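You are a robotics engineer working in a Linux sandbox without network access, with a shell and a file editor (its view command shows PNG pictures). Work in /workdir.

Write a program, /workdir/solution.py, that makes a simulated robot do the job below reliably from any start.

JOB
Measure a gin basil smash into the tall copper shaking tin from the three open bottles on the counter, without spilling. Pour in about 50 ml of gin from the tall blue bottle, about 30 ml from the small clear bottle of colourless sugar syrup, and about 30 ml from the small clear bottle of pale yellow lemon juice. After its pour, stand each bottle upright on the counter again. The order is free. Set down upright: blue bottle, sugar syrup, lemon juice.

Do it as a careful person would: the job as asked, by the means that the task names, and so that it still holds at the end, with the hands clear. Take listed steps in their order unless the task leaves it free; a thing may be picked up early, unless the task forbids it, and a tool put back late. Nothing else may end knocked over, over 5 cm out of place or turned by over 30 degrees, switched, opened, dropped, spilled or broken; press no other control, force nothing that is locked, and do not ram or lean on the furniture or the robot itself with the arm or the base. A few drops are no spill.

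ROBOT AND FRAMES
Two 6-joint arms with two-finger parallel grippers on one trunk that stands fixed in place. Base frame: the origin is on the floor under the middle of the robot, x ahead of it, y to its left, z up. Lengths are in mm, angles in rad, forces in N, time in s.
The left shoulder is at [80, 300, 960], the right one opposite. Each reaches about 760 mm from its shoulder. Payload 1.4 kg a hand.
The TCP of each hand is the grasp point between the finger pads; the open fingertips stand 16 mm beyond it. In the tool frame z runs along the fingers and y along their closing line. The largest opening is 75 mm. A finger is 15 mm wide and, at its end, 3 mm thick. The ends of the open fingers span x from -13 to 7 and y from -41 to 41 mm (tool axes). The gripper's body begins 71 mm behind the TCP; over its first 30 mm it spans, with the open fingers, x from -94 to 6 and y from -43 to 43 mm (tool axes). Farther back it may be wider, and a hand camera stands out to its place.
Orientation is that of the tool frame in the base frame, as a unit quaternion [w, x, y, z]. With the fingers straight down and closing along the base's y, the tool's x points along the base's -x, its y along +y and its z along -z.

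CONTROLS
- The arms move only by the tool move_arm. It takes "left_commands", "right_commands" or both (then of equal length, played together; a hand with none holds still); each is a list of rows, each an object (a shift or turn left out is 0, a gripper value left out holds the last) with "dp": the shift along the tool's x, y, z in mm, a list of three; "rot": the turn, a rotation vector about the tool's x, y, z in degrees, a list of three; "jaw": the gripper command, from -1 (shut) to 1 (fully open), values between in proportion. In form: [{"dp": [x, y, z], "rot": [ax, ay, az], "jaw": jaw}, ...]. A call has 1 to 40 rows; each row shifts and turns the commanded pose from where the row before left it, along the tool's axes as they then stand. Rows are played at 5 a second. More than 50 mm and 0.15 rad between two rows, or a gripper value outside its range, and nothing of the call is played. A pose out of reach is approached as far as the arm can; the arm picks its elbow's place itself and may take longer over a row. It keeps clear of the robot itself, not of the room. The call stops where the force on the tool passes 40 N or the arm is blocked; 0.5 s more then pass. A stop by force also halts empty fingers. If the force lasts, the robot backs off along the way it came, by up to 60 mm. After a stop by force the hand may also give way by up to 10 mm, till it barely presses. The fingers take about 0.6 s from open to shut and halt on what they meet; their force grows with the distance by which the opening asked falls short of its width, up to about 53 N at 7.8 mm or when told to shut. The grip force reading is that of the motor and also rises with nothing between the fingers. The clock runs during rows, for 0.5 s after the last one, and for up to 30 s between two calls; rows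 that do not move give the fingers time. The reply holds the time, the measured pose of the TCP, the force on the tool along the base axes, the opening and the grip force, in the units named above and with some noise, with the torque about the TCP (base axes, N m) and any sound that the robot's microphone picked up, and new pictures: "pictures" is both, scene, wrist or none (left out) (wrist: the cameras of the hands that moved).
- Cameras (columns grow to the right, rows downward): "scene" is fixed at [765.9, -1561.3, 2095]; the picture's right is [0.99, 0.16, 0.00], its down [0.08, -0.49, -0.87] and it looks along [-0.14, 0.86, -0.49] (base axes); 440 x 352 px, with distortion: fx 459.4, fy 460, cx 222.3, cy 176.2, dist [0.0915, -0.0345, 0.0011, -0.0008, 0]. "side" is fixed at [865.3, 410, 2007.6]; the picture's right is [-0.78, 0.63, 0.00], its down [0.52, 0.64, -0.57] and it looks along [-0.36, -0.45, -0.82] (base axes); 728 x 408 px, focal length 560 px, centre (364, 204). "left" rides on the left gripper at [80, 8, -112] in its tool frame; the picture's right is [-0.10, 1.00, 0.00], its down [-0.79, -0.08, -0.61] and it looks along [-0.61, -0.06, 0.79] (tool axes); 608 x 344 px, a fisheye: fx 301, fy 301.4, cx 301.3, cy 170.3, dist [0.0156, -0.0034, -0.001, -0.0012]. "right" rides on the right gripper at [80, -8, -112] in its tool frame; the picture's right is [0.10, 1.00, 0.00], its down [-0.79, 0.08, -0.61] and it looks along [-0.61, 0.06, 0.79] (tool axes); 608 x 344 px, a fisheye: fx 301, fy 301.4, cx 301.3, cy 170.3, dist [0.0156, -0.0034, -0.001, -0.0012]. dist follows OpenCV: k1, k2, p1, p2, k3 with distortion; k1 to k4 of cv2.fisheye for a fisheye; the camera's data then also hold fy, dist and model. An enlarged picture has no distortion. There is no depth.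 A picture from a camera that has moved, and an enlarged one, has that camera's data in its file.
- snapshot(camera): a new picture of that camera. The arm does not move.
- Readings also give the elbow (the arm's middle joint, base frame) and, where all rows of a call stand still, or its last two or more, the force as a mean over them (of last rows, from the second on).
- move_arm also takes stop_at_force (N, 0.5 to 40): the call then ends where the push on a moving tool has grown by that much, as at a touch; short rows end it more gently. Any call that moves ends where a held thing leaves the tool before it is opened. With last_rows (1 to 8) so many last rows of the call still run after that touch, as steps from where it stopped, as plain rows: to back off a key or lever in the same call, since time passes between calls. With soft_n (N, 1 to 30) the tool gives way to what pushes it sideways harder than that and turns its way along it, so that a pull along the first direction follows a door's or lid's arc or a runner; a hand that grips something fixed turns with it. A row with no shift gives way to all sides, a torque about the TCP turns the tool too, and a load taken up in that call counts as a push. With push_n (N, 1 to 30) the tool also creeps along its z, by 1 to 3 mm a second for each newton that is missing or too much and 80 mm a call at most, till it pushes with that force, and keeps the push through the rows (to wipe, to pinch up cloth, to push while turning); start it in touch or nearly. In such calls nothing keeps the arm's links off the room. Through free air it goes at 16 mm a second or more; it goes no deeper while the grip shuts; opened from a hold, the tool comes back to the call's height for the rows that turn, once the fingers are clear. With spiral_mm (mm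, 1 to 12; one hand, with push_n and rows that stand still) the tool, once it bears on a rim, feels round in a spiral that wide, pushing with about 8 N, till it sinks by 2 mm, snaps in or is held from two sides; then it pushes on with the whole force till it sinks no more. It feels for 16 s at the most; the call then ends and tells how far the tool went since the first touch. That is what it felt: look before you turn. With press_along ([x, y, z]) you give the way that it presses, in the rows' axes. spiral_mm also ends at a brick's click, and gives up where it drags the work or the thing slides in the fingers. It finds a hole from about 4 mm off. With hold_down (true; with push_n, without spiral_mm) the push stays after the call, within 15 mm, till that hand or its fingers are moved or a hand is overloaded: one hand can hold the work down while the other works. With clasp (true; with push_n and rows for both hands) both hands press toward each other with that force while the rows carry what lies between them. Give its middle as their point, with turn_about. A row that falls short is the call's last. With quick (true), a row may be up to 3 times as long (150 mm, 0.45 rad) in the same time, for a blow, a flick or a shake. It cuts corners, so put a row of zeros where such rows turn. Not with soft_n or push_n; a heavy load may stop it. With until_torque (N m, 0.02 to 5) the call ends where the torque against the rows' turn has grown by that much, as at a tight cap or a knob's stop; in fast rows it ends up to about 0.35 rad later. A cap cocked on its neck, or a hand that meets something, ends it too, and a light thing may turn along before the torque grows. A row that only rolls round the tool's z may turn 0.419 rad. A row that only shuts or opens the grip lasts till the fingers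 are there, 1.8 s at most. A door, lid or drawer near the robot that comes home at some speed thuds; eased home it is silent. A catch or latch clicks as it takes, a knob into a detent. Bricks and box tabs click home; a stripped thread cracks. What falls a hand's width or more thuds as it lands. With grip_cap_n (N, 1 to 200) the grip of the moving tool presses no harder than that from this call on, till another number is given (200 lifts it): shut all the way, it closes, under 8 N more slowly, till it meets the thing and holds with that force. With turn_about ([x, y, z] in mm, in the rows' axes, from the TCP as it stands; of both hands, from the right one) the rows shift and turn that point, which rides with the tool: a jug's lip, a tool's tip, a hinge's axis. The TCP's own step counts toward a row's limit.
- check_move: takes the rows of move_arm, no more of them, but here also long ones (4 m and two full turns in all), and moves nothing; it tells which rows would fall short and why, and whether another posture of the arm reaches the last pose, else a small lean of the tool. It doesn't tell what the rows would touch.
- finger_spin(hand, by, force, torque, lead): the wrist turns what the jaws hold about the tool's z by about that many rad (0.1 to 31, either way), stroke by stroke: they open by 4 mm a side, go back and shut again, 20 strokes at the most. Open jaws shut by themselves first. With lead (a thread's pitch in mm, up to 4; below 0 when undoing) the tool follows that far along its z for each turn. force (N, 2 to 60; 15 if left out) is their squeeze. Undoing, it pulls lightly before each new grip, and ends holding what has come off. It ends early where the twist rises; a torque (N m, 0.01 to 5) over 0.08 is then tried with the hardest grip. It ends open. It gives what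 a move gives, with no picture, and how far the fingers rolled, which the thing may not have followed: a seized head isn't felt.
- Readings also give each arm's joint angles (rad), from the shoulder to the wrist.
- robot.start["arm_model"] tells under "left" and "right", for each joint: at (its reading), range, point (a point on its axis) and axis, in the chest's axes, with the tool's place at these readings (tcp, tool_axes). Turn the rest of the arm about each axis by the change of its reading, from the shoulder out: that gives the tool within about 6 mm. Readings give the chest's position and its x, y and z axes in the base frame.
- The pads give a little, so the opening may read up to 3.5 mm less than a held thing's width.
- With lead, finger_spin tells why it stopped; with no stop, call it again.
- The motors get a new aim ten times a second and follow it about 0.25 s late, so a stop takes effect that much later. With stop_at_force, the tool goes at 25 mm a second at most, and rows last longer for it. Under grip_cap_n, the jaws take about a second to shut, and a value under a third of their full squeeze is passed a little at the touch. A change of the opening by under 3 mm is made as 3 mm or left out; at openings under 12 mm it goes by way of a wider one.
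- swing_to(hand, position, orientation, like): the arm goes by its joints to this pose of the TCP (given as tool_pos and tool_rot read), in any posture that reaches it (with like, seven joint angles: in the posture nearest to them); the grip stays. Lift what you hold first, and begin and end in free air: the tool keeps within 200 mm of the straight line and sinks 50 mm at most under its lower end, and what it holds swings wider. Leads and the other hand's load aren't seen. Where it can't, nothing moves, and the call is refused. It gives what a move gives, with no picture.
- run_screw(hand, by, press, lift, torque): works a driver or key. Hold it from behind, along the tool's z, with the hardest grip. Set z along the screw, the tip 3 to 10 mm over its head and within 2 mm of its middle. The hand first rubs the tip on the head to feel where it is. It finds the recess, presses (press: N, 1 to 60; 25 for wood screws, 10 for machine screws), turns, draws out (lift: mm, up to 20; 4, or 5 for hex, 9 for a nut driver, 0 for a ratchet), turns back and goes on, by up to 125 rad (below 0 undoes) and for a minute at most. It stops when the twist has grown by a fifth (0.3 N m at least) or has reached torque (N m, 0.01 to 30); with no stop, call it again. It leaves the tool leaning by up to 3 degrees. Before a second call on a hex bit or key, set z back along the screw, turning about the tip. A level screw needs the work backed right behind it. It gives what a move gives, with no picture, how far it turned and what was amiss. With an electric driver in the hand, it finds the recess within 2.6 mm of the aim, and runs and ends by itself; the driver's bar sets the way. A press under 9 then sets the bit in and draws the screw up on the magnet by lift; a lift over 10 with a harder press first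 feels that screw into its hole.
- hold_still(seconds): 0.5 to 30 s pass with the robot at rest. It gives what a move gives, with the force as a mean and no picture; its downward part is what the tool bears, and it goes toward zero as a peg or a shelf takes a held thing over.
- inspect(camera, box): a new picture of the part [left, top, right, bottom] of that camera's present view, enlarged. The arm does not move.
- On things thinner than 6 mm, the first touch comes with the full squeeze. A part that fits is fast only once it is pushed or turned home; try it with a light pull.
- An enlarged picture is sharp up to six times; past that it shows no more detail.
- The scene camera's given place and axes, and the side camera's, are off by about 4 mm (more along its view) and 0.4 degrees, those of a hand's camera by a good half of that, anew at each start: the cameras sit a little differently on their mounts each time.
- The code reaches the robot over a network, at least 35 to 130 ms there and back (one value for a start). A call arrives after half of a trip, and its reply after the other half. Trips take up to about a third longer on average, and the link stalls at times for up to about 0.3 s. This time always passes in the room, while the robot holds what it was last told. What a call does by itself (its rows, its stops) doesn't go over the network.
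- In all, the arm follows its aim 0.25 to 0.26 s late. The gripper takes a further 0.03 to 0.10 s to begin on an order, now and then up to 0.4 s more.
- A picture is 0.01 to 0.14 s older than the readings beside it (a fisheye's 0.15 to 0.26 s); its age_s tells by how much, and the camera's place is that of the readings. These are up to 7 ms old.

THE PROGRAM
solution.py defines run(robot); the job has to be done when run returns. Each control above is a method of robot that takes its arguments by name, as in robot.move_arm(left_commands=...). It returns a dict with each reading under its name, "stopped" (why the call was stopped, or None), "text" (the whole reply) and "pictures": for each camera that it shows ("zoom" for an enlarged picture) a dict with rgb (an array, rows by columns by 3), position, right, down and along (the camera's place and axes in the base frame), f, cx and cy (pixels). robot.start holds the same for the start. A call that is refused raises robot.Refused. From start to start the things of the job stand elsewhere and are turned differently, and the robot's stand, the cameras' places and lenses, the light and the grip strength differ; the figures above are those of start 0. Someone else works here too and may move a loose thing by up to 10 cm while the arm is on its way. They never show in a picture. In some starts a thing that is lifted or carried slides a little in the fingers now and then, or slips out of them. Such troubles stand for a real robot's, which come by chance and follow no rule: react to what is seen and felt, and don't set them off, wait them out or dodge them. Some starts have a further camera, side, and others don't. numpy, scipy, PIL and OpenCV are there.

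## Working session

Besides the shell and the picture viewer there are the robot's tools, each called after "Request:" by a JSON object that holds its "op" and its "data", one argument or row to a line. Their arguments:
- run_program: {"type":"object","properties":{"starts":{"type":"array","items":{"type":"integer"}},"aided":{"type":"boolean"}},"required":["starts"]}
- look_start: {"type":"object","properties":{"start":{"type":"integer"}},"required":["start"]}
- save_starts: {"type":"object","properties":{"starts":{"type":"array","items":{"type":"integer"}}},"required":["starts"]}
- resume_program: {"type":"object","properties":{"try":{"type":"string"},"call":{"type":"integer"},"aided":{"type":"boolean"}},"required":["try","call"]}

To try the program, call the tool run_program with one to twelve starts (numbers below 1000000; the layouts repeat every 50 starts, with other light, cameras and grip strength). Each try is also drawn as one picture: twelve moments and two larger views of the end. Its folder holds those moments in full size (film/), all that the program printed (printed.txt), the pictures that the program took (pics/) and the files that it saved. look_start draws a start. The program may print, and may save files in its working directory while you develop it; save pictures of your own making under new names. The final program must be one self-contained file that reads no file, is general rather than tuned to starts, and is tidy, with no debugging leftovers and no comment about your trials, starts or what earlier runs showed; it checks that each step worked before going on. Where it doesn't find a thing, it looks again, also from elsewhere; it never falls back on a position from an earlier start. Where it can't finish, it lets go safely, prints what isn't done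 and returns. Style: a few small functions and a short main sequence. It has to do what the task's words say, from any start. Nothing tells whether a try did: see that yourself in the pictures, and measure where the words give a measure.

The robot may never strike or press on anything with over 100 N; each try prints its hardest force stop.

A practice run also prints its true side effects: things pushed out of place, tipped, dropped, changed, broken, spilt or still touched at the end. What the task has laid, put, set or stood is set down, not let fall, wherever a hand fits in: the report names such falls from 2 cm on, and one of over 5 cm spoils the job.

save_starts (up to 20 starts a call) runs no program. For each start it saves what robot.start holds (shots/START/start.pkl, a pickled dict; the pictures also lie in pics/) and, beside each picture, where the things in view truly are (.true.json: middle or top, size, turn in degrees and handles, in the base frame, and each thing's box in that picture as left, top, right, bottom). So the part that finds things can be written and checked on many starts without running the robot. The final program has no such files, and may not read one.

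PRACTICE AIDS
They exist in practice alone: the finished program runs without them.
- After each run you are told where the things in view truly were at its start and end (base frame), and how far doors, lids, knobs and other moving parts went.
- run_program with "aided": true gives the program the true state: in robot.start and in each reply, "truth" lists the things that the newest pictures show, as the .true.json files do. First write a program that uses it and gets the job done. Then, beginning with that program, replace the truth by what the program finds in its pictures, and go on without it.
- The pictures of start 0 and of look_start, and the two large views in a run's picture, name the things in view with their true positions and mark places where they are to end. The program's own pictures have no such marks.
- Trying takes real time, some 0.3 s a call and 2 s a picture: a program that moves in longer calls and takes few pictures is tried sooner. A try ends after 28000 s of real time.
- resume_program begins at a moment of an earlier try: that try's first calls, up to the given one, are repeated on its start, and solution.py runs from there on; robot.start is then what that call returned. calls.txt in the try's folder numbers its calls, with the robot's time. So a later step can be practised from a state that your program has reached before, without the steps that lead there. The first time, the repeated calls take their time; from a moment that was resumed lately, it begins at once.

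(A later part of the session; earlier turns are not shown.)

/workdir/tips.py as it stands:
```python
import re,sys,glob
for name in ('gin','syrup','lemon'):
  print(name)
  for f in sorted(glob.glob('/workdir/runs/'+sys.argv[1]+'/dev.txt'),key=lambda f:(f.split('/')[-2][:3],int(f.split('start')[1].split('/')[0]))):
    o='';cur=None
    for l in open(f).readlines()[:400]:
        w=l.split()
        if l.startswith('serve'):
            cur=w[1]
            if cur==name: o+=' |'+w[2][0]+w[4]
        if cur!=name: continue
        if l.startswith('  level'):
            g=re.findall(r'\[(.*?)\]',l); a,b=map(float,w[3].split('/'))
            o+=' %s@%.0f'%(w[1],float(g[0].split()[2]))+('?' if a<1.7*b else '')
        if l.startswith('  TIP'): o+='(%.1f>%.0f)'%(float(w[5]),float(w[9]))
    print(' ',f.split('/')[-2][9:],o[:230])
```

Request:
{"op": "run_program", "data": {
  "starts": [74,75,76,77,78,79,80,81,82,83,84,85],
  "aided": true
}}

```text
start 74: the program ran to its end; ended at 1760 s after 786 calls; force stops 2, the hardest at 40 N; side effects: none; picture: runs/053_start74/film.png
truly, at the start (base frame, mm): gin bottle middle [483.0, 122.0, 1080.0], turned 143.0 degrees; copper tin middle [672.0, 4.0, 1028.0], turned 89.0 degrees; mixing counter top [740.0, -450.0, 940.0], turned -90.0 degrees; sugar syrup bottle middle [513.0, -137.0, 1038.0], turned 41.0 degrees; lemon juice bottle middle [553.0, 225.0, 1038.0], turned -116.0 degrees; spring strainer middle [500.0, -802.0, 950.0], turned -90.0 degrees; double rocks glass middle [700.0, -360.0, 1014.0], turned -90.0 degrees
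truly, at the end (base frame, mm): gin bottle middle [454.0, -39.0, 1080.0], turned 150.0 degrees; copper tin middle [673.0, 6.0, 1028.0], turned 92.0 degrees; mixing counter top [740.0, -450.0, 940.0], turned -90.0 degrees; sugar syrup bottle middle [463.0, -180.0, 1038.0], turned 47.0 degrees; lemon juice bottle middle [534.0, 285.0, 1038.0], turned -155.0 degrees; double rocks glass middle [700.0, -360.0, 1014.0], turned -90.0 degrees
Trouble: stopped in row 5 (right hand): the held thing left the tool; the commanded pose is now the measured one
Trouble: stopped (right hand): the force on the tool passed its limit at 40 N (the readings are from after the stop); the commanded pose is now the measured one
gin: 51 of 50 ml poured 
syrup: 28 of 30 ml poured 
lemon: 32 of 30 ml poured

start 75: the program ran to its end; ended at 1503 s after 589 calls; force stops 0; side effects: none; picture: runs/053_start75/film.png
truly, at the start (base frame, mm): gin bottle middle [458.0, -24.0, 1080.0], turned -11.0 degrees; copper tin middle [615.0, 70.0, 1028.0], turned 142.0 degrees; mixing counter top [740.0, -500.0, 940.0], turned -90.0 degrees; sugar syrup bottle middle [585.0, -68.0, 1038.0], turned 12.0 degrees; lemon juice bottle middle [664.0, 265.0, 1038.0], turned 80.0 degrees; lemon juicer middle [740.0, 380.0, 973.0], turned -90.0 degrees
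truly, at the end (base frame, mm): gin bottle middle [450.0, -86.0, 1080.0], turned -39.0 degrees; copper tin middle [615.0, 70.0, 1028.0], turned 142.0 degrees; mixing counter top [740.0, -500.0, 940.0], turned -90.0 degrees; sugar syrup bottle middle [449.0, 65.0, 1038.0], turned 158.0 degrees; lemon juice bottle middle [659.0, 260.0, 1038.0], turned 19.0 degrees; double rocks glass middle [700.0, -410.0, 1014.0], turned -90.0 degrees
gin: 48 of 50 ml poured 
syrup: 29 of 30 ml poured 
lemon: 30 of 30 ml poured

start 76: the program ran to its end; ended at 989 s after 408 calls; force stops 0; side effects: none; picture: runs/053_start76/film.png
truly, at the start (base frame, mm): gin bottle middle [533.0, -105.0, 1080.0], turned -17.0 degrees; copper tin middle [659.0, 32.0, 1028.0], turned -82.0 degrees; mixing counter top [740.0, -550.0, 940.0], turned -90.0 degrees; sugar syrup bottle middle [662.0, -153.0, 1038.0], turned -112.0 degrees; lemon juice bottle middle [552.0, 26.0, 1038.0], turned -86.0 degrees; lemon juicer middle [740.0, 330.0, 973.0], turned -90.0 degrees
truly, at the end (base frame, mm): gin bottle middle [530.0, -318.0, 1080.0], turned -27.0 degrees; copper tin middle [659.0, 32.0, 1028.0], turned -82.0 degrees; mixing counter top [740.0, -550.0, 940.0], turned -90.0 degrees; sugar syrup bottle middle [662.0, -152.0, 1038.0], turned -99.0 degrees; lemon juice bottle middle [533.0, 61.0, 1038.0], turned -120.0 degrees; double rocks glass middle [700.0, -460.0, 1014.0], turned -90.0 degrees
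gin: 53 of 50 ml poured 
syrup: 34 of 30 ml poured 
lemon: 29 of 30 ml poured

start 77: the program ran to its end; ended at 732 s after 300 calls; force stops 0; side effects: none; picture: runs/053_start77/film.png
truly, at the start (base frame, mm): gin bottle middle [453.0, 78.0, 1080.0], turned -64.0 degrees; copper tin middle [652.0, -49.0, 1028.0], turned -111.0 degrees; mixing counter top [740.0, -500.0, 940.0], turned -90.0 degrees; sugar syrup bottle middle [528.0, -211.0, 1038.0], turned -21.0 degrees; lemon juice bottle middle [578.0, 244.0, 1038.0], turned -19.0 degrees; lemon juicer middle [740.0, 380.0, 973.0], turned -90.0 degrees
truly, at the end (base frame, mm): gin bottle middle [521.0, 142.0, 1080.0], turned -69.0 degrees; copper tin middle [652.0, -49.0, 1028.0], turned -111.0 degrees; mixing counter top [740.0, -500.0, 940.0], turned -90.0 degrees; sugar syrup bottle middle [450.0, -248.0, 1038.0], turned -29.0 degrees; lemon juice bottle middle [573.0, 245.0, 1038.0], turned -12.0 degrees; double rocks glass middle [700.0, -410.0, 1014.0], turned -90.0 degrees
gin: 49 of 50 ml poured 
syrup: 29 of 30 ml poured 
lemon: 29 of 30 ml poured

start 78: the program ran to its end; ended at 1010 s after 402 calls; force stops 0; side effects: none; picture: runs/053_start78/film.png
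truly, at the start (base frame, mm): gin bottle middle [460.0, -48.0, 1080.0], turned -140.0 degrees; copper tin middle [634.0, 25.0, 1028.0], turned 19.0 degrees; mixing counter top [740.0, -500.0, 940.0], turned -90.0 degrees; sugar syrup bottle middle [502.0, -225.0, 1038.0], turned -162.0 degrees; lemon juice bottle middle [577.0, 196.0, 1038.0], turned -79.0 degrees; lemon juicer middle [740.0, 380.0, 973.0], turned -90.0 degrees
truly, at the end (base frame, mm): gin bottle middle [455.0, -48.0, 1080.0], turned -140.0 degrees; copper tin middle [634.0, 25.0, 1028.0], turned 19.0 degrees; mixing counter top [740.0, -500.0, 940.0], turned -90.0 degrees; sugar syrup bottle middle [458.0, -242.0, 1038.0], turned 179.0 degrees; lemon juice bottle middle [518.0, 289.0, 1038.0], turned 175.0 degrees; double rocks glass middle [700.0, -410.0, 1014.0], turned -90.0 degrees
gin: 48 of 50 ml poured 
syrup: 30 of 30 ml poured 
lemon: 30 of 30 ml poured

start 79: the program ran to its end; ended at 913 s after 382 calls; force stops 0; side effects: none; picture: runs/053_start79/film.png
truly, at the start (base frame, mm): gin bottle middle [547.0, 8.0, 1080.0], turned 8.0 degrees; copper tin middle [674.0, -48.0, 1028.0], turned -38.0 degrees; mixing counter top [740.0, -500.0, 940.0], turned -90.0 degrees; sugar syrup bottle middle [595.0, -163.0, 1038.0], turned -114.0 degrees; lemon juice bottle middle [574.0, 192.0, 1038.0], turned -164.0 degrees
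truly, at the end (base frame, mm): gin bottle middle [512.0, -27.0, 1080.0], turned -8.0 degrees; copper tin middle [674.0, -48.0, 1028.0], turned -38.0 degrees; mixing counter top [740.0, -500.0, 940.0], turned -90.0 degrees; sugar syrup bottle middle [592.0, -161.0, 1038.0], turned -101.0 degrees; lemon juice bottle middle [573.0, 186.0, 1038.0], turned -169.0 degrees; double rocks glass middle [700.0, -410.0, 1014.0], turned -90.0 degrees
gin: 51 of 50 ml poured 
syrup: 30 of 30 ml poured 
lemon: 33 of 30 ml poured

start 80: the program ran to its end; ended at 819 s after 340 calls; force stops 0; side effects: none; picture: runs/053_start80/film.png
truly, at the start (base frame, mm): gin bottle middle [442.0, -80.0, 1080.0], turned -42.0 degrees; copper tin middle [663.0, -51.0, 1028.0], turned 140.0 degrees; sugar syrup bottle middle [653.0, -196.0, 1038.0], turned -88.0 degrees; lemon juice bottle middle [552.0, 103.0, 1038.0], turned -63.0 degrees; lemon juicer middle [690.0, 330.0, 973.0], turned -90.0 degrees; double rocks glass middle [650.0, -460.0, 1014.0], turned -90.0 degrees
truly, at the end (base frame, mm): gin bottle middle [440.0, -80.0, 1080.0], turned -43.0 degrees; copper tin middle [663.0, -51.0, 1028.0], turned 140.0 degrees; mixing counter top [690.0, -550.0, 940.0], turned -90.0 degrees; sugar syrup bottle middle [519.0, -320.0, 1038.0], turned -161.0 degrees; lemon juice bottle middle [552.0, 101.0, 1038.0], turned -63.0 degrees; double rocks glass middle [650.0, -460.0, 1014.0], turned -90.0 degrees; lemon juicer middle [690.0, 330.0, 973.0], turned -90.0 degrees; drip grate top [668.0, -535.0, 962.0], turned -90.0 degrees
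truly, parts that move: top counter drawer slides from 0 (shut) to 400 (open) mm: 0 at the start, 0 to 0 on the way, 0 at the end
gin: 48 of 50 ml poured 
syrup: 30 of 30 ml poured 
lemon: 30 of 30 ml poured

start 81: the program ran to its end; ended at 1548 s after 606 calls; force stops 0; side effects: none; picture: runs/053_start81/film.png
truly, at the start (base frame, mm): gin bottle middle [448.0, -148.0, 1080.0], turned -3.0 degrees; copper tin middle [640.0, -75.0, 1028.0], turned 62.0 degrees; mixing counter top [740.0, -600.0, 940.0], turned -90.0 degrees; sugar syrup bottle middle [661.0, -269.0, 1038.0], turned -93.0 degrees; lemon juice bottle middle [603.0, 183.0, 1038.0], turned 179.0 degrees; lemon juicer middle [740.0, 280.0, 973.0], turned -90.0 degrees
truly, at the end (base frame, mm): gin bottle middle [426.0, -161.0, 1080.0], turned -20.0 degrees; copper tin middle [640.0, -75.0, 1028.0], turned 62.0 degrees; mixing counter top [740.0, -600.0, 940.0], turned -90.0 degrees; sugar syrup bottle middle [440.0, -314.0, 1038.0], turned -165.0 degrees; lemon juice bottle middle [525.0, 140.0, 1038.0], turned -166.0 degrees
gin: 49 of 50 ml poured 
syrup: 29 of 30 ml poured 
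lemon: 30 of 30 ml poured

start 82: the program ran to its end; ended at 959 s after 403 calls; force stops 0; side effects: none; picture: runs/053_start82/film.png
truly, at the start (base frame, mm): gin bottle middle [428.0, -56.0, 1080.0], turned 126.0 degrees; copper tin middle [695.0, 14.0, 1028.0], turned 1.0 degrees; mixing counter top [740.0, -500.0, 940.0], turned -90.0 degrees; sugar syrup bottle middle [530.0, -202.0, 1038.0], turned 116.0 degrees; lemon juice bottle middle [635.0, 130.0, 1038.0], turned 50.0 degrees; lemon juicer middle [740.0, 380.0, 973.0], turned -90.0 degrees
truly, at the end (base frame, mm): gin bottle middle [426.0, -55.0, 1080.0], turned 114.0 degrees; copper tin middle [695.0, 14.0, 1028.0], turned 1.0 degrees; mixing counter top [740.0, -500.0, 940.0], turned -90.0 degrees; sugar syrup bottle middle [525.0, -204.0, 1038.0], turned 122.0 degrees; lemon juice bottle middle [638.0, 126.0, 1038.0], turned -3.0 degrees; double rocks glass middle [700.0, -410.0, 1014.0], turned -90.0 degrees
gin: 50 of 50 ml poured 
syrup: 28 of 30 ml poured 
lemon: 30 of 30 ml poured

start 83: the program ran to its end; ended at 922 s after 379 calls; force stops 0; side effects: none; picture: runs/053_start83/film.png
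truly, at the start (base frame, mm): gin bottle middle [499.0, 34.0, 1080.0], turned 141.0 degrees; copper tin middle [726.0, -107.0, 1028.0], turned 72.0 degrees; mixing counter top [740.0, -600.0, 940.0], turned -90.0 degrees; sugar syrup bottle middle [515.0, -196.0, 1038.0], turned 17.0 degrees; lemon juice bottle middle [596.0, 199.0, 1038.0], turned 27.0 degrees; lemon juicer middle [740.0, 280.0, 973.0], turned -90.0 degrees
truly, at the end (base frame, mm): gin bottle middle [494.0, 35.0, 1080.0], turned 145.0 degrees; copper tin middle [726.0, -107.0, 1028.0], turned 72.0 degrees; mixing counter top [740.0, -600.0, 940.0], turned -90.0 degrees; sugar syrup bottle middle [498.0, -200.0, 1038.0], turned 17.0 degrees; lemon juice bottle middle [453.0, 219.0, 1038.0], turned 41.0 degrees
truly, parts that move: top counter drawer slides from 0 (shut) to 400 (open) mm: 0 at the start, 0 to 0 on the way, 0 at the end
gin: 48 of 50 ml poured 
syrup: 32 of 30 ml poured 
lemon: 28 of 30 ml poured

start 84: the program ran to its end; ended at 743 s after 315 calls; force stops 0; side effects: none; picture: runs/053_start84/film.png
truly, at the start (base frame, mm): gin bottle middle [391.0, -90.0, 1080.0], turned -142.0 degrees; copper tin middle [680.0, -81.0, 1028.0], turned -108.0 degrees; mixing counter top [690.0, -550.0, 940.0], turned -90.0 degrees; sugar syrup bottle middle [520.0, -255.0, 1038.0], turned 70.0 degrees; lemon juice bottle middle [609.0, 64.0, 1038.0], turned -165.0 degrees; lemon juicer middle [690.0, 330.0, 973.0], turned -90.0 degrees; double rocks glass middle [650.0, -460.0, 1014.0], turned -90.0 degrees; drip grate top [668.0, -535.0, 962.0], turned -90.0 degrees
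truly, at the end (base frame, mm): gin bottle middle [435.0, 139.0, 1080.0], turned -123.0 degrees; copper tin middle [680.0, -81.0, 1028.0], turned -108.0 degrees; mixing counter top [690.0, -550.0, 940.0], turned -90.0 degrees; sugar syrup bottle middle [524.0, -251.0, 1038.0], turned 70.0 degrees; lemon juice bottle middle [611.0, 68.0, 1038.0], turned -167.0 degrees; double rocks glass middle [650.0, -460.0, 1014.0], turned -90.0 degrees; lemon juicer middle [690.0, 330.0, 973.0], turned -90.0 degrees; drip grate top [668.0, -535.0, 962.0], turned -90.0 degrees
gin: 51 of 50 ml poured 
syrup: 30 of 30 ml poured 
lemon: 29 of 30 ml poured

start 85: the program ran to its end; ended at 1103 s after 472 calls; force stops 0; side effects: none; picture: runs/053_start85/film.png
truly, at the start (base frame, mm): gin bottle middle [487.0, 128.0, 1080.0], turned 77.0 degrees; copper tin middle [665.0, -55.0, 1028.0], turned -166.0 degrees; mixing counter top [690.0, -500.0, 940.0], turned -90.0 degrees; sugar syrup bottle middle [453.0, -86.0, 1038.0], turned 127.0 degrees; lemon juice bottle middle [540.0, 237.0, 1038.0], turned -75.0 degrees; lemon juicer middle [690.0, 380.0, 973.0], turned -90.0 degrees; double rocks glass middle [650.0, -410.0, 1014.0], turned -90.0 degrees; spring strainer middle [450.0, -852.0, 950.0], turned -90.0 degrees; drip grate top [668.0, -485.0, 962.0], turned -90.0 degrees
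truly, at the end (base frame, mm): gin bottle middle [519.0, -168.0, 1080.0], turned 54.0 degrees; copper tin middle [665.0, -55.0, 1028.0], turned -166.0 degrees; mixing counter top [690.0, -500.0, 940.0], turned -90.0 degrees; sugar syrup bottle middle [438.0, -13.0, 1038.0], turned 144.0 degrees; lemon juice bottle middle [532.0, 242.0, 1038.0], turned 154.0 degrees; double rocks glass middle [650.0, -410.0, 1014.0], turned -90.0 degrees; lemon juicer middle [690.0, 380.0, 973.0], turned -90.0 degrees; drip grate top [668.0, -485.0, 962.0], turned -90.0 degrees
gin: 53 of 50 ml poured 
syrup: 34 of 30 ml poured 
lemon: 29 of 30 ml poured
```

```bash
cd /workdir; python tips.py '053*'; grep -c unseen runs/053*/dev.txt; grep -c '^serve' runs/053*/dev.txt;  grep -c 'DOUBT' runs/053*/dev.txt; grep cpu runs/053*/dev.txt
```

```text
gin
  74  |r57 90.6@68 91.4@69 |r57 91.2@57 91.8@57 85.0@62 85.6@66(0.8>17) |r57 72.2@60? 80.8@68 80.6@68(0.9>13) |l57 80.0@59 80.4@59 77.2@59 77.4@59(0.2>8) 76.4@59 76.4@59(0.1>2) 72.6@59 72.4@59(0.2>11)
  75  |l57 82.4@59 82.2@59 82.0@59 81.6@59(0.8>1) 73.6@59 73.4@59(1.9>23) 67.2@59 67.0@59(1.5>18) 65.6@66 66.0@68(0.8>4) |r57 65.6@58 66.4@58 66.4@58 67.0@60(-0.3>-2) 66.0@60 66.6@60(0.1>1) 65.6@60 66.0@60(0.3>1) 65.8@60 66.0@60(0.4>-0
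  76  |r57 87.8@55 88.2@56 87.6@57 87.4@57(0.8>1) 79.6@56 79.0@57(1.9>23) 72.4@57 72.2@58(1.5>19) 69.0@58 68.8@58(0.7>9)
  77  |r57 85.0@55 85.8@55 84.0@55 83.8@55(0.8>4) 76.2@55 76.8@55(1.7>20) 71.6@55 71.6@55(1.3>14) 68.4@55 68.8@55(1.0>8) 67.6@55 67.6@55(0.6>3)
  78  |l57 86.8@57 87.6@58 84.6@57 84.6@58(0.8>7) 81.2@58 81.0@57(1.5>10) 75.0@57 75.2@58(1.7>17) 72.4@58 72.0@57(1.3>8) 70.0@58 69.6@58(1.1>7)
  79  |l57 73.8@55 74.2@55 73.4@55 73.8@55(0.9>1) 66.8@55 67.2@55(2.0>18) 60.0@55 59.8@55(1.8>20) 55.4@55 56.0@55(1.2>12)
  80  |r57 87.2@54 87.0@54 83.8@54 83.4@54(0.8>10) 78.0@54 77.8@54(1.3>16) 73.2@54 73.6@54(1.1>12) 70.2@54 70.2@54(0.8>9) 69.6@54 69.8@54(0.4>1)
  81  |l57 86.8@63 86.6@63 83.4@64 83.4@65(0.8>9) 80.4@65 80.8@65(1.4>8) |l57 78.4@64? 78.2@69(1.6>6) |l57 76.8@61? 77.6@68 |l57 77.6@62 78.2@68 |r57 77.4@55 78.2@56 78.0@55 78.6@55(0.3>-1) 77.0@56 77.4@56(1.2>3) 73.0@56 73.0@56(1.6>12
  82  |l57 89.2@55 90.0@56 87.6@56 87.8@55(0.8>5) 80.8@56 80.8@56(1.6>19) 74.6@57 74.6@56(1.3>17) 71.6@63 71.2@63(0.7>9)
  83  |r57 99.2@61 100.0@61 97.2@61 97.0@61(0.8>7) 91.8@61 91.4@61(1.5>15) 85.8@61 84.8@61(1.4>18) 82.4@61 82.2@61(0.8>8)
  84  |r57 99.0@58 99.0@59 93.6@58 94.0@59(0.8>14) 88.8@59 89.6@59(1.0>13) 83.4@59 83.2@59(0.9>16) 81.0@59 80.4@58(0.3>7)
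  85  |r57 85.4@58 86.2@58 86.0@63 86.0@68(0.8>-1) |r57 85.6@61 85.4@61 84.8@64 85.6@64(1.4>1) 80.2@64 80.4@64(2.6>14) 74.6@70 74.6@70(2.6>16) |r57 74.4@57 75.0@57 71.6@57 71.4@57(1.8>9) 66.6@57 66.6@58(1.6>14)
syrup
  74  |r56 |r56 |r56 52.8@56 53.8@57 45.4@56 45.4@57(4.2>17) |r56 44.8@62 44.6@62(2.9>2) 43.8@68 43.8@68?(3.0>2) |r56 44.0@65 44.2@65 |l56 |l56 |l56 43.6@53 43.6@53(3.1>1) 43.4@53 43.6@54(2.8>0) 38.6@54? 42.2@57 42.2@57(3.8>3) 40.4@61 
  75  |r56 63.6@56? 61.6@56? |r56 61.4@57 61.6@57 56.6@56 57.0@57(4.1>10) 51.8@62? 53.0@63(4.1>10) 51.0@62 51.0@62?(3.6>3) |r56 50.2@58? 50.4@58(3.7>2) 47.2@58? 47.2@58? |l56 47.2@57? 47.0@57? |l56 48.4@55 48.6@55(3.4>4)
  76  |r56 16.2@58? 57.2@57 57.0@56 53.2@57 52.2@57(4.1>10) 48.4@57 47.8@57(4.3>10) 48.4@62 48.0@62(3.7>-0) 41.8@62 41.8@62(4.6>14)
  77  |l56 55.0@59 54.2@59 51.2@59 51.2@59(4.1>8) 46.8@60 47.0@60(4.7>10) 42.8@60 42.8@60(4.3>9) 41.6@60 41.6@60(3.3>3)
  78  |l56 56.4@57 55.8@57 54.2@57 54.0@57(4.1>4) 48.2@56 48.2@56(5.2>13) 45.8@56 45.6@56(4.4>6) 44.2@56 44.2@56(4.2>3) 42.6@56 42.8@56(4.0>3)
  79  |r56 56.6@56 56.8@56 51.4@56 51.2@56(4.1>12) 46.4@56 46.4@56(3.9>11) 44.8@56 45.8@56(3.0>2) 43.0@61 43.0@61(3.1>5)
  80  |r56 86.0@52? 106.2@52? |r56 60.0@56 60.0@56 54.0@56 53.8@55(4.1>14) 50.2@55 50.0@56(3.6>8) 48.8@55 48.4@55(3.1>3) 46.6@55 46.4@55(3.0>5)
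  81  |r56 83.0@53? 81.8@52? |r56 58.8@56 58.8@56 52.8@68 53.0@68(4.1>13) |r56 52.8@56 52.8@56 49.4@56 49.4@56(3.1>8) 45.0@55 46.2@56(2.8>8)
  82  |r56 54.6@52 54.4@52 49.2@52 49.2@52(4.1>12) 45.8@59 45.8@59(4.0>8) 44.6@64 44.8@64(3.8>2) 42.8@67 42.2@67(4.1>5) |r56 43.0@53 42.8@52 41.6@52 41.6@52(3.2>3)
  83  |r56 62.4@60 63.4@60 60.8@60 60.2@60(4.0>5) 56.0@60 56.0@60(4.9>10) 53.0@60 57.0@61 57.4@61(4.6>-3) 51.2@61 51.6@61(5.9>13) 51.2@62 50.4@61(4.5>1) 49.8@61 48.4@60 48.0@60(4.7>6)
  84  |r56 57.6@58 57.6@58 56.4@59 56.0@58(4.1>3) 50.8@58 50.8@58(5.4>12) 47.6@58 47.6@58(4.9>7) 45.8@58 46.0@59(4.5>4) 44.2@58 44.2@58(4.3>4)
  85  |r56 55.6@57 55.0@56 49.4@56 49.8@56(4.1>13) 46.4@56 46.4@56(3.8>7) 43.8@56 43.8@56(3.6>6) 39.4@56 40.6@56(3.1>8)
lemon
  74  |l56 58.4@56? 58.0@61? |l56 57.8@58 58.2@59 56.4@58 57.0@59(3.6>3) 52.8@59 52.4@59(4.9>9) 49.6@59 49.6@59(4.9>7) 47.2@59 47.4@59(4.8>5) 45.6@63 45.8@63(4.6>4) 43.8@70 43.2@68(4.3>5)
  75  |l56 55.4@61 56.0@61 52.8@61? 52.4@61? |l56 51.2@61 51.4@61(3.7>10) 50.0@61 49.6@61(3.3>3) 50.8@63 51.0@64(4.1>-2) 42.4@66 42.0@66(5.5>19)
  76  |r56 53.4@56? 53.2@56? |r56 54.2@56 53.8@56 50.2@56 50.0@56(3.7>9) 45.4@56 46.2@56(4.0>10) 44.4@56 44.4@56(3.6>3) 41.6@56 41.8@56(3.9>6) 41.4@66 43.0@68 43.2@68(3.2>-3) |r56 41.0@55 41.6@55 40.6@62 41.2@62(3.0>1)
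  77  |l56 50.8@57 50.8@58 43.0@57 43.0@57(3.8>17) 39.8@57 40.4@57(2.6>6) 38.0@57 37.2@57(2.2>6)
  78  |l56 53.0@61? 51.8@60? |l56 51.2@55 50.6@54? 47.2@54 47.0@54?(3.8>8) 41.6@54? 41.8@55(4.2>12) 39.0@54 39.0@54(3.3>6) 38.0@54? 38.2@54? |l56 37.2@55 37.4@55(2.8>4)
  79  |l56 56.2@55 56.4@56 53.2@56 52.4@55(3.7>8) 49.2@58 48.8@58(4.1>8) 47.2@64 47.4@63(4.0>4) 44.8@63 45.0@64(4.2>5) 43.8@69 44.0@69(3.8>2) |l56 44.6@56 44.0@55 43.4@56 44.0@56(3.3>1) 41.8@56 41.0@56(3.5>5)
  80  |l56 59.0@54 58.6@54 50.8@54 50.8@54(3.6>18) 47.2@54 47.4@54(2.4>8) 45.2@54 45.2@53(1.7>5)
  81  |l56 52.0@60 51.8@60 48.0@60 47.8@60(3.7>9) 45.2@61 45.2@62(4.0>6) 42.4@73 42.6@72(4.2>6) |r56 42.4@55 42.0@55 38.2@55 38.2@55(2.4>9)
  82  |l56 51.0@55 50.8@54 44.8@54? 46.6@54? |l56 47.0@56 46.8@56(3.8>9) 44.2@56 43.8@56(3.5>6) 39.2@56 39.2@56(3.8>11) 38.2@56 38.4@56(2.6>2) 37.4@55 37.6@56(2.6>2)
  83  |l56 |r56 61.8@58 61.6@58 57.6@58 57.8@58(3.6>9) 53.8@58 53.8@58(3.9>9) 50.4@58 50.4@58(3.6>8) 49.6@58 49.4@58(3.0>2) 49.0@58 48.8@59(3.0>1)
  84  |r56 51.2@58 51.2@58 45.2@58 45.4@58(3.7>13) 42.0@58 41.6@57(3.4>8) 39.4@58 39.4@58(3.0>5) 38.2@58 38.2@58(2.6>3)
  85  |l56 57.2@57? 57.6@57? |l56 57.0@56? 56.6@56? |l56 56.8@55 56.8@55 55.0@56 56.0@56(3.6>3) 50.2@56 50.2@56(4.9>12) 45.2@57 45.0@57(4.5>11) 43.4@57 43.6@57(3.3>4)
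runs/053_start74/dev.txt:3
runs/053_start75/dev.txt:1
runs/053_start76/dev.txt:0
runs/053_start77/dev.txt:0
runs/053_start78/dev.txt:0
runs/053_start79/dev.txt:0
runs/053_start80/dev.txt:0
runs/053_start81/dev.txt:2
runs/053_start82/dev.txt:0
runs/053_start83/dev.txt:0
runs/053_start84/dev.txt:0
runs/053_start85/dev.txt:0
runs/053_start74/dev.txt:14
runs/053_start75/dev.txt:9
runs/053_start76/dev.txt:5
runs/053_start77/dev.txt:3
runs/053_start78/dev.txt:5
runs/053_start79/dev.txt:4
runs/053_start80/dev.txt:4
runs/053_start81/dev.txt:11
runs/053_start82/dev.txt:5
runs/053_start83/dev.txt:4
runs/053_start84/dev.txt:3
runs/053_start85/dev.txt:7
runs/053_start74/dev.txt:0
runs/053_start75/dev.txt:0
runs/053_start76/dev.txt:0
runs/053_start77/dev.txt:0
runs/053_start78/dev.txt:0
runs/053_start79/dev.txt:0
runs/053_start80/dev.txt:0
runs/053_start81/dev.txt:0
runs/053_start82/dev.txt:0
runs/053_start83/dev.txt:0
runs/053_start84/dev.txt:0
runs/053_start85/dev.txt:0
runs/053_start74/dev.txt: cpu 244.09226819
runs/053_start74/dev.txt: cpu 403.961251505
runs/053_start74/dev.txt: cpu 696.599791414
runs/053_start75/dev.txt: cpu 608.148385079
runs/053_start76/dev.txt: cpu 395.222449202
runs/053_start77/dev.txt: cpu 275.759533749
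runs/053_start78/dev.txt: cpu 383.064635132
runs/053_start79/dev.txt: cpu 338.723023389
runs/053_start80/dev.txt: cpu 306.490803379
runs/053_start81/dev.txt: cpu 659.2680211
runs/053_start82/dev.txt: cpu 346.520215817
runs/053_start83/dev.txt: cpu 328.38137917
runs/053_start84/dev.txt: cpu 277.535095069
runs/053_start85/dev.txt: cpu 423.111663926
```

```bash
cd /workdir; cut -c1-220 runs/053_start74/dev.txt | grep -v '^   sight\|^    gain\|^   tin\|^   aligned\|^  find' | head -230
```

```text
  errors {'gin': array([-4.1, -2.6]), 'syrup': array([-6.6, -1.4]), 'lemon': array([-3.5, -0.8]), 'tin': array([-4.1, -2.3])} [-0.6  1.5 -1.5  2.1 -0.2  2.3  1.2  5.6 -4.4  6.2  0.1 -0. ]
serve gin right 18 57 t 25.9 yaw 0.79
  look gin right [-4.2 24.9] err [-8.3 22.3] [-0.1  7.1 -4.5  7.3 -0.8 -2.1]
  look gin right [-5.9  1.6] err [-14.2  24. ] [-0.1  7.1 -4.1  7.  -0.8 -1.6]
  look gin right [-4.1 -1.8] err [-18.3  22.1] [-0.2  6.4 -3.8  7.  -0.7 -1.3]
  off goal 1.7
  gap 63.6
  lifted gin False [ 0.4  1.2 67.9] 63.6 [  3.1   1.1 -13. ] [976.0, 1261.0]
  lip [-12.8   9.6 220. ] -90.0 tin err [-3.5 -4.4]
   note 89.7 stopped in row 10 (right hand): the arm was blocked; the commanded pose is now the measured one
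   miss [ -2.8  -6.8 -33.2] 0.6 [0.2 1.7 0.7 4.9 2.2 1.1] [ 38.1 -11.8  92.7  25.3  64.4 -10.8] [0.6, 0.5, -3.5]
  level 90.6 score 2.14/0.60 seen 1 [ 2.3  1.  68.1] [-0.4  0.3 -0. ] [11.2, 0.7]
  level 91.4 score 2.13/0.54 seen 1 [ 1.6  1.  68.6] [-0.5  1.2 -0. ] [11.5, 1.1]
 put gin [ -14.7 -156.1] yaw 0.64
  look gin right [-2.7 -6.2] err [-15.7  14.8] [-0.2  5.8 -2.6  6.3 -1.  -1.2]
serve gin right 18 57 t 139.7 yaw 0.63
  look gin right [-1.1 -2.3] err [-16.8  12.4] [-0.3  5.5 -2.1  6.  -1.1 -1.2]
  look gin right [-2.2  0.2] err [-19.   12.6] [-0.3  5.5 -2.   5.9 -1.1 -1.1]
  off goal 1.1
  gap 60.2
  lifted gin True [-0.3  1.8 57.3] 60.2 [ 1.4  1.9 -3.7] [990.0, 1274.0]
  lip [-12.8   9.6 220. ] -90.0 tin err [-3.7 -4. ]
   note 164.5 stopped in row 9 (right hand): the arm was blocked; the commanded pose is now the measured one
   miss [  0.9  -9.5 -41.9] 0.6 [-0.5  2.   1.9  4.4  1.8  0.9] [ 38.3 -10.9  90.9  26.4  64.8 -11. ] [-0.6, -1.2, -3.0]
  level 91.2 score 3.16/0.53 seen 1 [-0.4  1.  57. ] [-0.1  1.  -0. ] [8.6, -3.3]
  level 91.8 score 3.71/0.61 seen 1 [-0.6  1.  57.4] [-0.1  1.1 -0. ] [8.9, -3.9]
  level 85.0 score 2.17/0.65 seen 1 [-0.7  1.2 62.2] [-0.3  0.3  0. ] [8.9, -2.9]
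  level 85.6 score 2.35/0.82 seen 1 [-0.   1.2 65.7] [-0.4  0.9 -0. ] [8.6, -3.6]
  TIP gin vol 229.2 over 0.84 offset -0.20 got 17.2
  unseen [ 1.6  1.9 74.5]
 put gin [0. 0.] yaw 0.63
  look gin right [ 0.1 -3. ] err [-17.9  12.6] [-0.3  5.4 -1.6  5.7 -1.2 -1.1]
serve gin right 18 57 t 276.2 yaw 0.62
  look gin right [ 0.5 -1.1] err [-17.4  11.5] [-0.4  5.  -1.1  5.5 -1.3 -1.1]
  look gin right [-3.7  1.1] err [-21.1  12.6] [-0.4  5.1 -1.1  5.5 -1.3 -1.1]
  off goal 1.2
  gap 59.5
  lifted gin True [-1.1  1.1 60.5] 59.5 [ 3.5  1.5 -1.8] [991.0, 1273.0]
  lip [-12.8   9.6 220. ] -90.0 tin err [-3.9 -3.9]
   note 298.9 stopped in row 9 (right hand): the arm was blocked; the commanded pose is now the measured one
   miss [  2.4  -9.2 -35.8] 0.6 [-0.6  1.8  1.4  3.9  2.   1.1] [ 38.4 -10.5  90.1  26.8  65.  -11.1] [2.1, -0.7, -2.0]
  level 72.2 score 1.43/0.92 seen 1 [-2.5  0.5 59.7] [ 0.5 -3.1  0. ] [7.0, 2.0]
  level 80.8 score 2.68/0.70 seen 1 [-1.1  1.1 68. ] [ 0.2 -2.2 -0. ] [5.5, -6.6]
  level 80.6 score 3.00/0.72 seen 1 [-1.   1.  67.6] [-0.  -1.9 -0. ] [6.0, -6.3]
  TIP gin vol 212.0 over 0.90 offset -0.37 got 12.7
 put gin [0. 0.] yaw 0.63
  look gin right [-2.4 -3.9] err [-17.4  13.7] [-0.5  4.9 -0.7  5.3 -1.5 -1.1]
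serve gin left 18 57 t 13.5 yaw -0.71
  look gin left [  8.2 -14.4] err [-9.3 -0.7] [-0.3  1.3 -1.   1.8  0.   2.9]
  look gin left [ 1.3 -1.4] err [-8.  -2.1] [-0.2  1.2 -0.9  1.8  0.1  3.1]
  look gin left [0.9 1. ] err [-7.1 -1.1] [-0.3  1.1 -0.8  1.8  0.1  3.1]
  off goal 1.2
  gap 63.4
  lifted gin True [ 0.7  0.2 58.6] 63.4 [ 1.4 -0.6 -6.9] [988.0, 1272.0]
  lip [-15.2  -5.1 220. ] 90.0 tin err [-4.8 -3.8]
  level 80.0 score 3.39/0.82 seen 1 [ 0.9  0.3 58.8] [-0.7  2.2  0. ] [2.4, 2.9]
  level 80.4 score 2.52/0.73 seen 1 [ 0.8  0.3 59.3] [-0.9  2.7  0. ] [1.8, 2.5]
  level 77.2 score 3.04/0.85 seen 1 [ 0.8  0.5 58.9] [-1.   2.1  0. ] [2.2, 3.2]
  level 77.4 score 3.07/0.79 seen 1 [ 0.9  0.3 59.3] [-0.9  2.1  0. ] [1.7, 2.9]
  TIP gin vol 197.9 over 0.16 offset -0.20 got 8.0
  level 76.4 score 3.17/0.85 seen 1 [ 0.7  0.5 58.9] [-0.9  2.   0. ] [2.7, 3.4]
  level 76.4 score 3.14/0.76 seen 1 [ 0.8  0.1 59. ] [-0.9  2.4  0. ] [1.7, 3.0]
  TIP gin vol 189.8 over 0.11 offset -0.61 got 2.5
  level 72.6 score 3.00/0.79 seen 1 [ 0.2  0.3 59.2] [-0.9  2.2  0. ] [2.0, 2.6]
  level 72.4 score 2.87/0.82 seen 1 [ 0.5  0.5 59.1] [-0.8  2.4  0. ] [1.5, 3.1]
  TIP gin vol 187.3 over 0.25 offset -0.39 got 10.8
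 put gin [0. 0.] yaw -0.72
  look gin left [-1.6  1.4] err [-6.7 -1.8] [-0.2  1.2 -0.9  1.8  0.1  3.2]
serve syrup right 20 56 t 368.2 yaw 0.61
  look syrup right [-11.3   0.1] err [-20.1  -1.6] [-0.4  4.9 -0.8  5.4 -1.2 -1. ]
  look syrup right [-2.7  2.1] err [-22.7   0.5] [-0.4  4.9 -0.8  5.5 -1.2 -0.9]
  off goal 1.0
  gap 57.4
  lifted syrup False [ 1.7  0.3 83.8] 57.4 [ 1.3  0.  -9.2] [986.0, 1185.0]
   down 91.78015282160095 67.08010393222116 57.4
   down 76.78015282160106 60.28564972022491 57.4
   down 61.780152821601064 58.469822673313274 57.4
serve syrup right 20 56 t 587.8 yaw 0.71
  look syrup right [-16.1 -20.3] err [-18.9  -4.8] [-0.3  5.  -0.9  5.5 -1.1 -0.8]
  look syrup right [-0.9 -3.3] err [-19.8  -8.1] [-0.2  4.9 -0.8  5.4 -0.9 -0.7]
  look syrup right [-2.4  5.5] err [-22.1  -2.6] [-0.3  5.  -0.8  5.5 -0.9 -0.7]
  off goal 1.0
  gap 57.6
  lifted syrup True [ 2.   2.  59.2] 57.6 [ 1.3 -0.2 -7.6] [988.0, 1186.0]
  lip [ -1.  -17.1 257. ] 90.0 tin err [-4.8 -4.6]
   note 609.7 stopped in row 5 (right hand): the held thing left the tool; the commanded pose is now the measured one
   miss [  8.3  26.1 -45.6] 0.33 [  2.7  -4.6  20.2 -21.3  -2.3  -0.9] [  4.4  -6.9  77.6  35.5  64.5 -11.4] [0.1, -0.4, 0.9]
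Trouble: stopped in row 5 (right hand): the held thing left the tool; the commanded pose is now the measured one
 cpu 244.09226819
  errors {'gin': array([-5.4,  2. ]), 'syrup': array([-4.1,  0.2]), 'lemon': array([-3.1,  1.6]), 'tin': array([-1.9, -0.8])} [ 0.1  1.2 -0.9  1.8  0.   3.1 -0.4  4.8 -1.1  6.3 -1.2 -1. ]
serve syrup right 20 56 t 642.4 yaw 0.31
  look syrup right [-19.8   2.2] err [-24.    2.4] [-0.5  4.6 -0.7  6.1 -1.3 -1. ]
  look syrup right [-2.7  0.5] err [-26.7   2.9] [-0.6  4.3 -0.3  6.  -1.4 -1. ]
  look syrup right [-1.  -0.5] err [-27.7   2.4] [-0.6  4.3 -0.3  5.9 -1.4 -1. ]
  off goal 0.5
  gap 55.7
  lifted syrup True [ 2.3  2.1 56.7] 55.7 [-0.2 -0.2 -6. ] [990.0, 1188.0]
  lip [ -0.9 -17.1 257. ] 90.0 tin err [-2.8 -1.1]
  level 52.8 score 6.18/1.25 seen 1 [ 4.6  1.8 56.4] [-0.4  0.1  0. ] [5.3, 1.3]
  level 53.8 score 3.93/1.56 seen 1 [ 3.3  1.5 56.9] [ 0.1 -0.   0. ] [4.7, 1.2]
  level 45.4 score 6.52/1.26 seen 1 [ 6.1  1.7 56.5] [-0.4 -0.7  0. ] [5.2, 1.7]
  level 45.4 score 6.82/1.40 seen 1 [ 6.1  1.5 56.9] [-0.5 -0.4 -0. ] [5.6, 1.2]
  TIP syrup vol 98.2 over 4.16 offset 1.80 got 17.4
  unseen [ 5.1  2.3 75.6]
 put syrup [0. 0.] yaw 0.33
  look syrup right [-2.2 -2.3] err [-25.9   2.1] [-0.6  4.1  0.   5.8 -1.5 -1. ]
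serve syrup right 20 56 t 801.6 yaw 0.33
  look syrup right [-1.2 -0.7] err [-27.1   1.4] [-0.7  3.9  0.3  5.6 -1.6 -1. ]
  look syrup right [-1.4  0.9] err [-28.5   2.3] [-0.7  3.9  0.3  5.6 -1.6 -1. ]
  off goal 1.2
  gap 53.3
  lifted syrup True [ 4.9  2.5 62. ] 53.3 [ 1.1 -0.1 -3.7] [987.0, 1186.0]
  lip [ -0.9 -17.1 257. ] 90.0 tin err [-3.5 -1.3]
   note 825.9 stopped in row 9 (right hand): the arm was blocked; the commanded pose is now the measured one
   miss [ -5.5  -0.6 -17.7] 0.33 [0.3 0.1 1.2 2.4 0.8 0.2] [  5.1  -5.8  76.4  35.4  65.2 -11.1] [0.5, 0.6, -1.9]
  level 44.8 score 5.27/1.81 seen 1 [ 6.   2.1 61.9] [-0.4 -1.2 -0. ] [5.5, 1.8]
  level 44.6 score 3.94/1.86 seen 1 [ 6.1  2.3 62.1] [-0.6 -1.  -0. ] [5.1, 0.8]
  TIP syrup vol 80.7 over 2.92 offset 1.06 got 1.5
  level 43.8 score 3.79/1.95 seen 1 [ 6.6  2.  68.4] [-0.5 -2.9  0. ] [5.6, 1.9]
  level 43.8 score 3.19/2.25 seen 1 [ 6.6  2.2 68.3] [-0.6 -2.6  0. ] [5.9, 1.6]
  TIP syrup vol 79.2 over 3.00 offset 1.82 got 2.0
 put syrup [0. 0.] yaw 0.33
  look syrup right [-1.9 -0.8] err [-26.4   0.5] [-0.7  3.8  0.5  5.5 -1.6 -1. ]
serve syrup right 20 56 t 920.1 yaw 0.33
  look syrup right [-1.2 -0.5] err [-27.6   0.1] [-0.8  3.6  0.7  5.4 -1.7 -1. ]
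  look syrup right [-2.8 -0.1] err [-30.3   0. ] [-0.8  3.6  0.8  5.4 -1.7 -1. ]
  off goal 1.4
  gap 53.3
  lifted syrup True [ 4.3  2.7 64.9] 53.3 [ 0.3 -0.1 -3.8] [984.0, 1183.0]
  lip [ -0.9 -17.1 257. ] 90.0 tin err [-3.9 -1.4]
  level 44.0 score 4.17/2.06 seen 1 [ 4.4  2.2 65. ] [-0.5 -1.8 -0. ] [4.9, 1.0]
  level 44.2 score 4.45/1.92 seen 1 [ 4.2  1.8 64.9] [-0.6 -2.1 -0. ] [5.4, 0.8]
   note 982.6 stopped in row 28 (right hand): the force on the tool passed its limit at 40 N (the readings are from after the stop); the commanded pose is now the measured one
   miss [236.4  63.5 -64. ] 0.33 [ 20.   53.5 -41.9 -25.2  56.9 -60.2] [  5.2  -5.5  76.   35.6  65.3 -11.2] [-12.3, -5.7, -9.6]
   note 984.4 stopped (right hand): the force on the tool passed its limit at 40 N (the readings are from after the stop); the commanded pose is now the measured one
   miss [  1.   -1.8 -61.1] 0.33 [-0.4 -0.9  9.1  1.2 -1.2 -1. ] [ 25.7  51.4  25.1  13.3 122.6 -66.3] [5.6, 2.5, -1.8]
Trouble: stopped (right hand): the force on the tool passed its limit at 40 N (the readings are from after the stop); the commanded pose is now the measured one
 cpu 403.961251505
 put syrup [0. 0.] yaw 0.33
  look syrup right [-0.1 -2.2] err [-26.5   0.8] [-0.8  3.5  0.9  5.3 -1.7 -1. ]
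  errors {'gin': array([-7. ,  1.6]), 'syrup': array([-5.7, -2.1]), 'lemon': array([-0.1, -0.6]), 'tin': array([-0.3, -3.1])} [ 0.1  1.1 -0.9  1.7  0.1  3.2 -0.9  3.5  0.9  5.4 -2.1 -1.1]
serve lemon left 20 56 t 1015.4 yaw -0.15
  look lemon left [-4.9  0.9] err [-5.   0.2] [ 0.1  1.1 -0.9  1.7  0.1  3.1]
  look lemon left [-0.7  0.6] err [-5.7  0.8] [ 0.   1.1 -0.9  1.7  0.   3.1]
  off goal 2.4
  gap 54.5
  lifted lemon True [ 2.8  0.3 55. ] 53.8 [ 0.3  0.3 -9.6] [990.0, 1188.0]
  lip [ -3.8  16.7 257. ] -90.0 tin err [-0.3 -3.1]
  level 58.4 score 1.04/0.93 seen 1 [ 1.4  0.2 55.8] [ 0.1  0.6 -0. ] [0.4, -0.0]
  level 58.0 score 1.26/0.89 seen 1 [ 3.2 -0.1 60.7] [ 0.2 -0.5 -0. ] [0.7, -0.1]
 put lemon [-17.3  70.2] yaw -0.53
  look lemon left [ 1.2 -0.9] err [-4.8  6.1] [-0.   1.3 -1.1  1.9 -0.   3. ]
serve syrup left 20 56 t 1131.8 yaw -0.26
  look syrup left [-2.3 -0.5] err [-8.  -2.5] [ 0.   1.3 -1.2  2.  -0.   3. ]
  look syrup left [ 6.3 -2.1] err [-1.8 -4.6] [-0.1  1.4 -1.3  2.1 -0.1  3. ]
  off goal 0.6
  gap 55.7
  lifted syrup False [ -1.4  -2.6 134.7] 29.8 [ 4.8 -1.7 24.8] [940.0, 1137.0]
   down 125.78505633192981 140.73021394813532 29.3
   down 110.78505633192981 140.85469600386796 29.0
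serve syrup left 20 56 t 1167.0 yaw -0.34
  look syrup left [-21.1   4.2] err [-4.9 -1.4] [-0.   1.4 -1.4  2.2 -0.1  3. ]
  look syrup left [-3.  -1.2] err [-7.9 -2.6] [ 0.   1.4 -1.5  2.2 -0.1  3.1]
  look syrup left [2.4 0.6] err [-5.5 -2. ] [-0.   1.4 -1.4  2.2 -0.1  3. ]
  off goal 1.3
  gap 54.0
  lifted syrup True [ 5.2 -0.6 58.8] 54.0 [ -0.3  -1.3 -17.5] [977.0, 1176.0]
  lip [ -3.7  16.7 257. ] -90.0 tin err [-0.9 -3. ]
  unseen [ 1.   0.7 63.4]
 put syrup [0. 0.] yaw -0.36
  look syrup left [ 6.2 -5.3] err [-9.2 -1.4] [-0.   1.4 -1.4  2.2 -0.1  3.1]
serve syrup left 20 56 t 1228.2 yaw -0.45
  look syrup left [2.9 0.6] err [-6.4 -0.8] [-0.1  1.4 -1.4  2.2 -0.1  3.1]
  look syrup left [0.4 0.8] err [-6.  0.] [-0.1  1.3 -1.4  2.2 -0.1  3.1]
  off goal 1.1
  gap 54.2
  lifted syrup True [ 2.7  0.5 53. ] 54.2 [  0.5  -0.7 -16.1] [984.0, 1183.0]
  lip [ -3.7  16.7 257. ] -90.0 tin err [-1.3 -3.1]
  level 43.6 score 5.38/0.91 seen 1 [ 3.9  0.2 53.2] [-0.1 -0.4  0. ] [1.3, 1.6]
  level 43.6 score 5.57/0.87 seen 1 [ 3.9 -0.  53.4] [-0.1 -0.3 -0. ] [1.6, 1.4]
  TIP syrup vol 77.9 over 3.10 offset 2.03 got 1.1
  level 43.4 score 4.92/1.00 seen 1 [ 3.8 -0.2 53.1] [-0.1 -0.2 -0. ] [2.0, 1.7]
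  level 43.6 score 5.55/1.09 seen 1 [ 4.  -0.3 53.5] [ 0.  -0.6  0. ] [1.6, 0.9]
  TIP syrup vol 76.8 over 2.78 offset 1.80 got 0.2
  level 38.6 score 3.72/3.43 seen 1 [ 3.9 -0.2 53.6] [ 0.1 -0.4  0. ] [1.1, 4.8]
  level 42.2 score 6.36/1.12 seen 1 [ 4.8 -0.4 57.2] [ 0.2 -1.8  0. ] [1.5, 1.3]
  level 42.2 score 6.59/1.03 seen 1 [ 4.7 -0.4 57.1] [ 0.3 -2.2 -0. ] [1.0, 0.8]
  TIP syrup vol 76.6 over 3.80 offset 2.26 got 2.9
  level 40.4 score 5.28/1.14 seen 1 [ 5.6 -0.1 60.9] [ 0.4 -2.6  0. ] [1.9, 1.7]
  level 40.8 score 7.17/1.00 seen 1 [ 5.4 -0.2 61.3] [ 0.6 -2.6  0. ] [1.2, 1.7]
  TIP syrup vol 73.7 over 3.86 offset 2.58 got 3.5
  level 40.4 score 5.51/1.01 seen 1 [ 6.2 -0.1 65.7] [ 0.6 -3.4  0. ] [1.3, 1.7]
  level 40.6 score 6.37/1.05 seen 1 [ 5.9  0.1 66.1] [ 0.7 -2.9  0. ] [1.6, 1.7]
  TIP syrup vol 70.2 over 3.52 offset 2.61 got 0.2
 put syrup [0. 0.] yaw -0.36
  look syrup left [ 1.2 -5.6] err [-8.9 -1.6] [-0.   1.3 -1.4  2.2 -0.1  3.1]
serve lemon left 20 56 t 1462.0 yaw 0.51
  look lemon left [ 0.6 -5.8] err [-3.9  0.3] [-0.1  1.3 -1.3  2.2 -0.1  3. ]
  look lemon left [-0.  -0.1] err [-4.   0.2] [-0.1  1.3 -1.4  2.2 -0.1  3. ]
  off goal 1.4
  gap 56.9
  lifted lemon True [ 4.2 -0.5 57.4] 56.9 [ 0.4 -0.7 -9.6] [987.0, 1187.0]
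  lip [ -3.8  16.7 257. ] -90.0 tin err [-1.  -2.8]
  level 57.8 score 4.70/0.78 seen 1 [ 4.4 -0.4 58.4] [ 0.3  1.8 -0. ] [0.8, 0.9]
  level 58.2 score 4.40/0.79 seen 1 [ 3.9 -0.1 58.8] [ 0.5  1.8 -0. ] [0.8, 0.1]
  level 56.4 score 3.90/0.86 seen 1 [ 5.1 -0.2 58.5] [ 0.5  1.7 -0. ] [1.6, 1.0]
  level 57.0 score 4.38/0.79 seen 1 [ 5.5 -0.2 58.8] [ 0.5  2.1 -0. ] [0.9, 1.1]
  TIP lemon vol 108.5 over 3.64 offset 1.40 got 2.9
  level 52.8 score 4.03/0.95 seen 1 [ 6.5  0.1 59.2] [ 0.6  2.7 -0. ] [0.9, 0.8]
  level 52.4 score 4.26/0.93 seen 1 [ 6.9 -0.4 59.1] [ 0.6  2.7 -0. ] [0.3, 0.5]
  TIP lemon vol 105.7 over 4.92 offset 2.26 got 9.0
  level 49.6 score 4.15/0.92 seen 1 [ 7.   0.2 59.1] [ 0.6  2.6 -0. ] [1.0, 0.6]
  level 49.6 score 3.91/0.86 seen 1 [ 6.7 -0.1 59.1] [ 0.6  2.7 -0. ] [0.6, 0.1]
  TIP lemon vol 96.6 over 4.88 offset 2.74 got 6.6
  level 47.2 score 3.05/0.87 seen 1 [ 7.5  0.1 59.1] [0.5 2.8 0. ] [0.4, 1.1]
  level 47.4 score 4.05/0.92 seen 1 [ 7.3  0.1 59.3] [0.5 2.6 0. ] [1.1, 0.5]
  TIP lemon vol 90.0 over 4.78 offset 3.08 got 5.1
  level 45.6 score 3.74/0.81 seen 1 [ 7.   0.1 62.8] [ 0.7  0.4 -0. ] [1.2, 0.4]
  level 45.8 score 3.85/0.77 seen 1 [ 6.6  0.4 63.1] [ 0.8  0.4 -0. ] [0.3, 0.5]
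  TIP lemon vol 84.9 over 4.57 offset 3.26 got 3.5
  level 43.8 score 3.31/0.90 seen 1 [ 6.8  0.5 69.5] [ 0.8 -0.5 -0. ] [1.4, 0.5]
  level 43.2 score 3.54/0.84 seen 1 [ 9.5  0.1 68.5] [ 0.3 -2.5 -0. ] [1.8, 1.2]
  TIP lemon vol 81.4 over 4.32 offset 3.35 got 4.9
 put lemon [0. 0.] yaw -0.02
  look lemon left [-0.4 -2.2] err [-2.4  2.1] [-0.1  1.3 -1.4  2.2 -0.2  3. ]
 cpu 696.599791414
gin: 51 of 50 ml poured 
syrup: 28 of 30 ml poured 
lemon: 32 of 30 ml poured 
```

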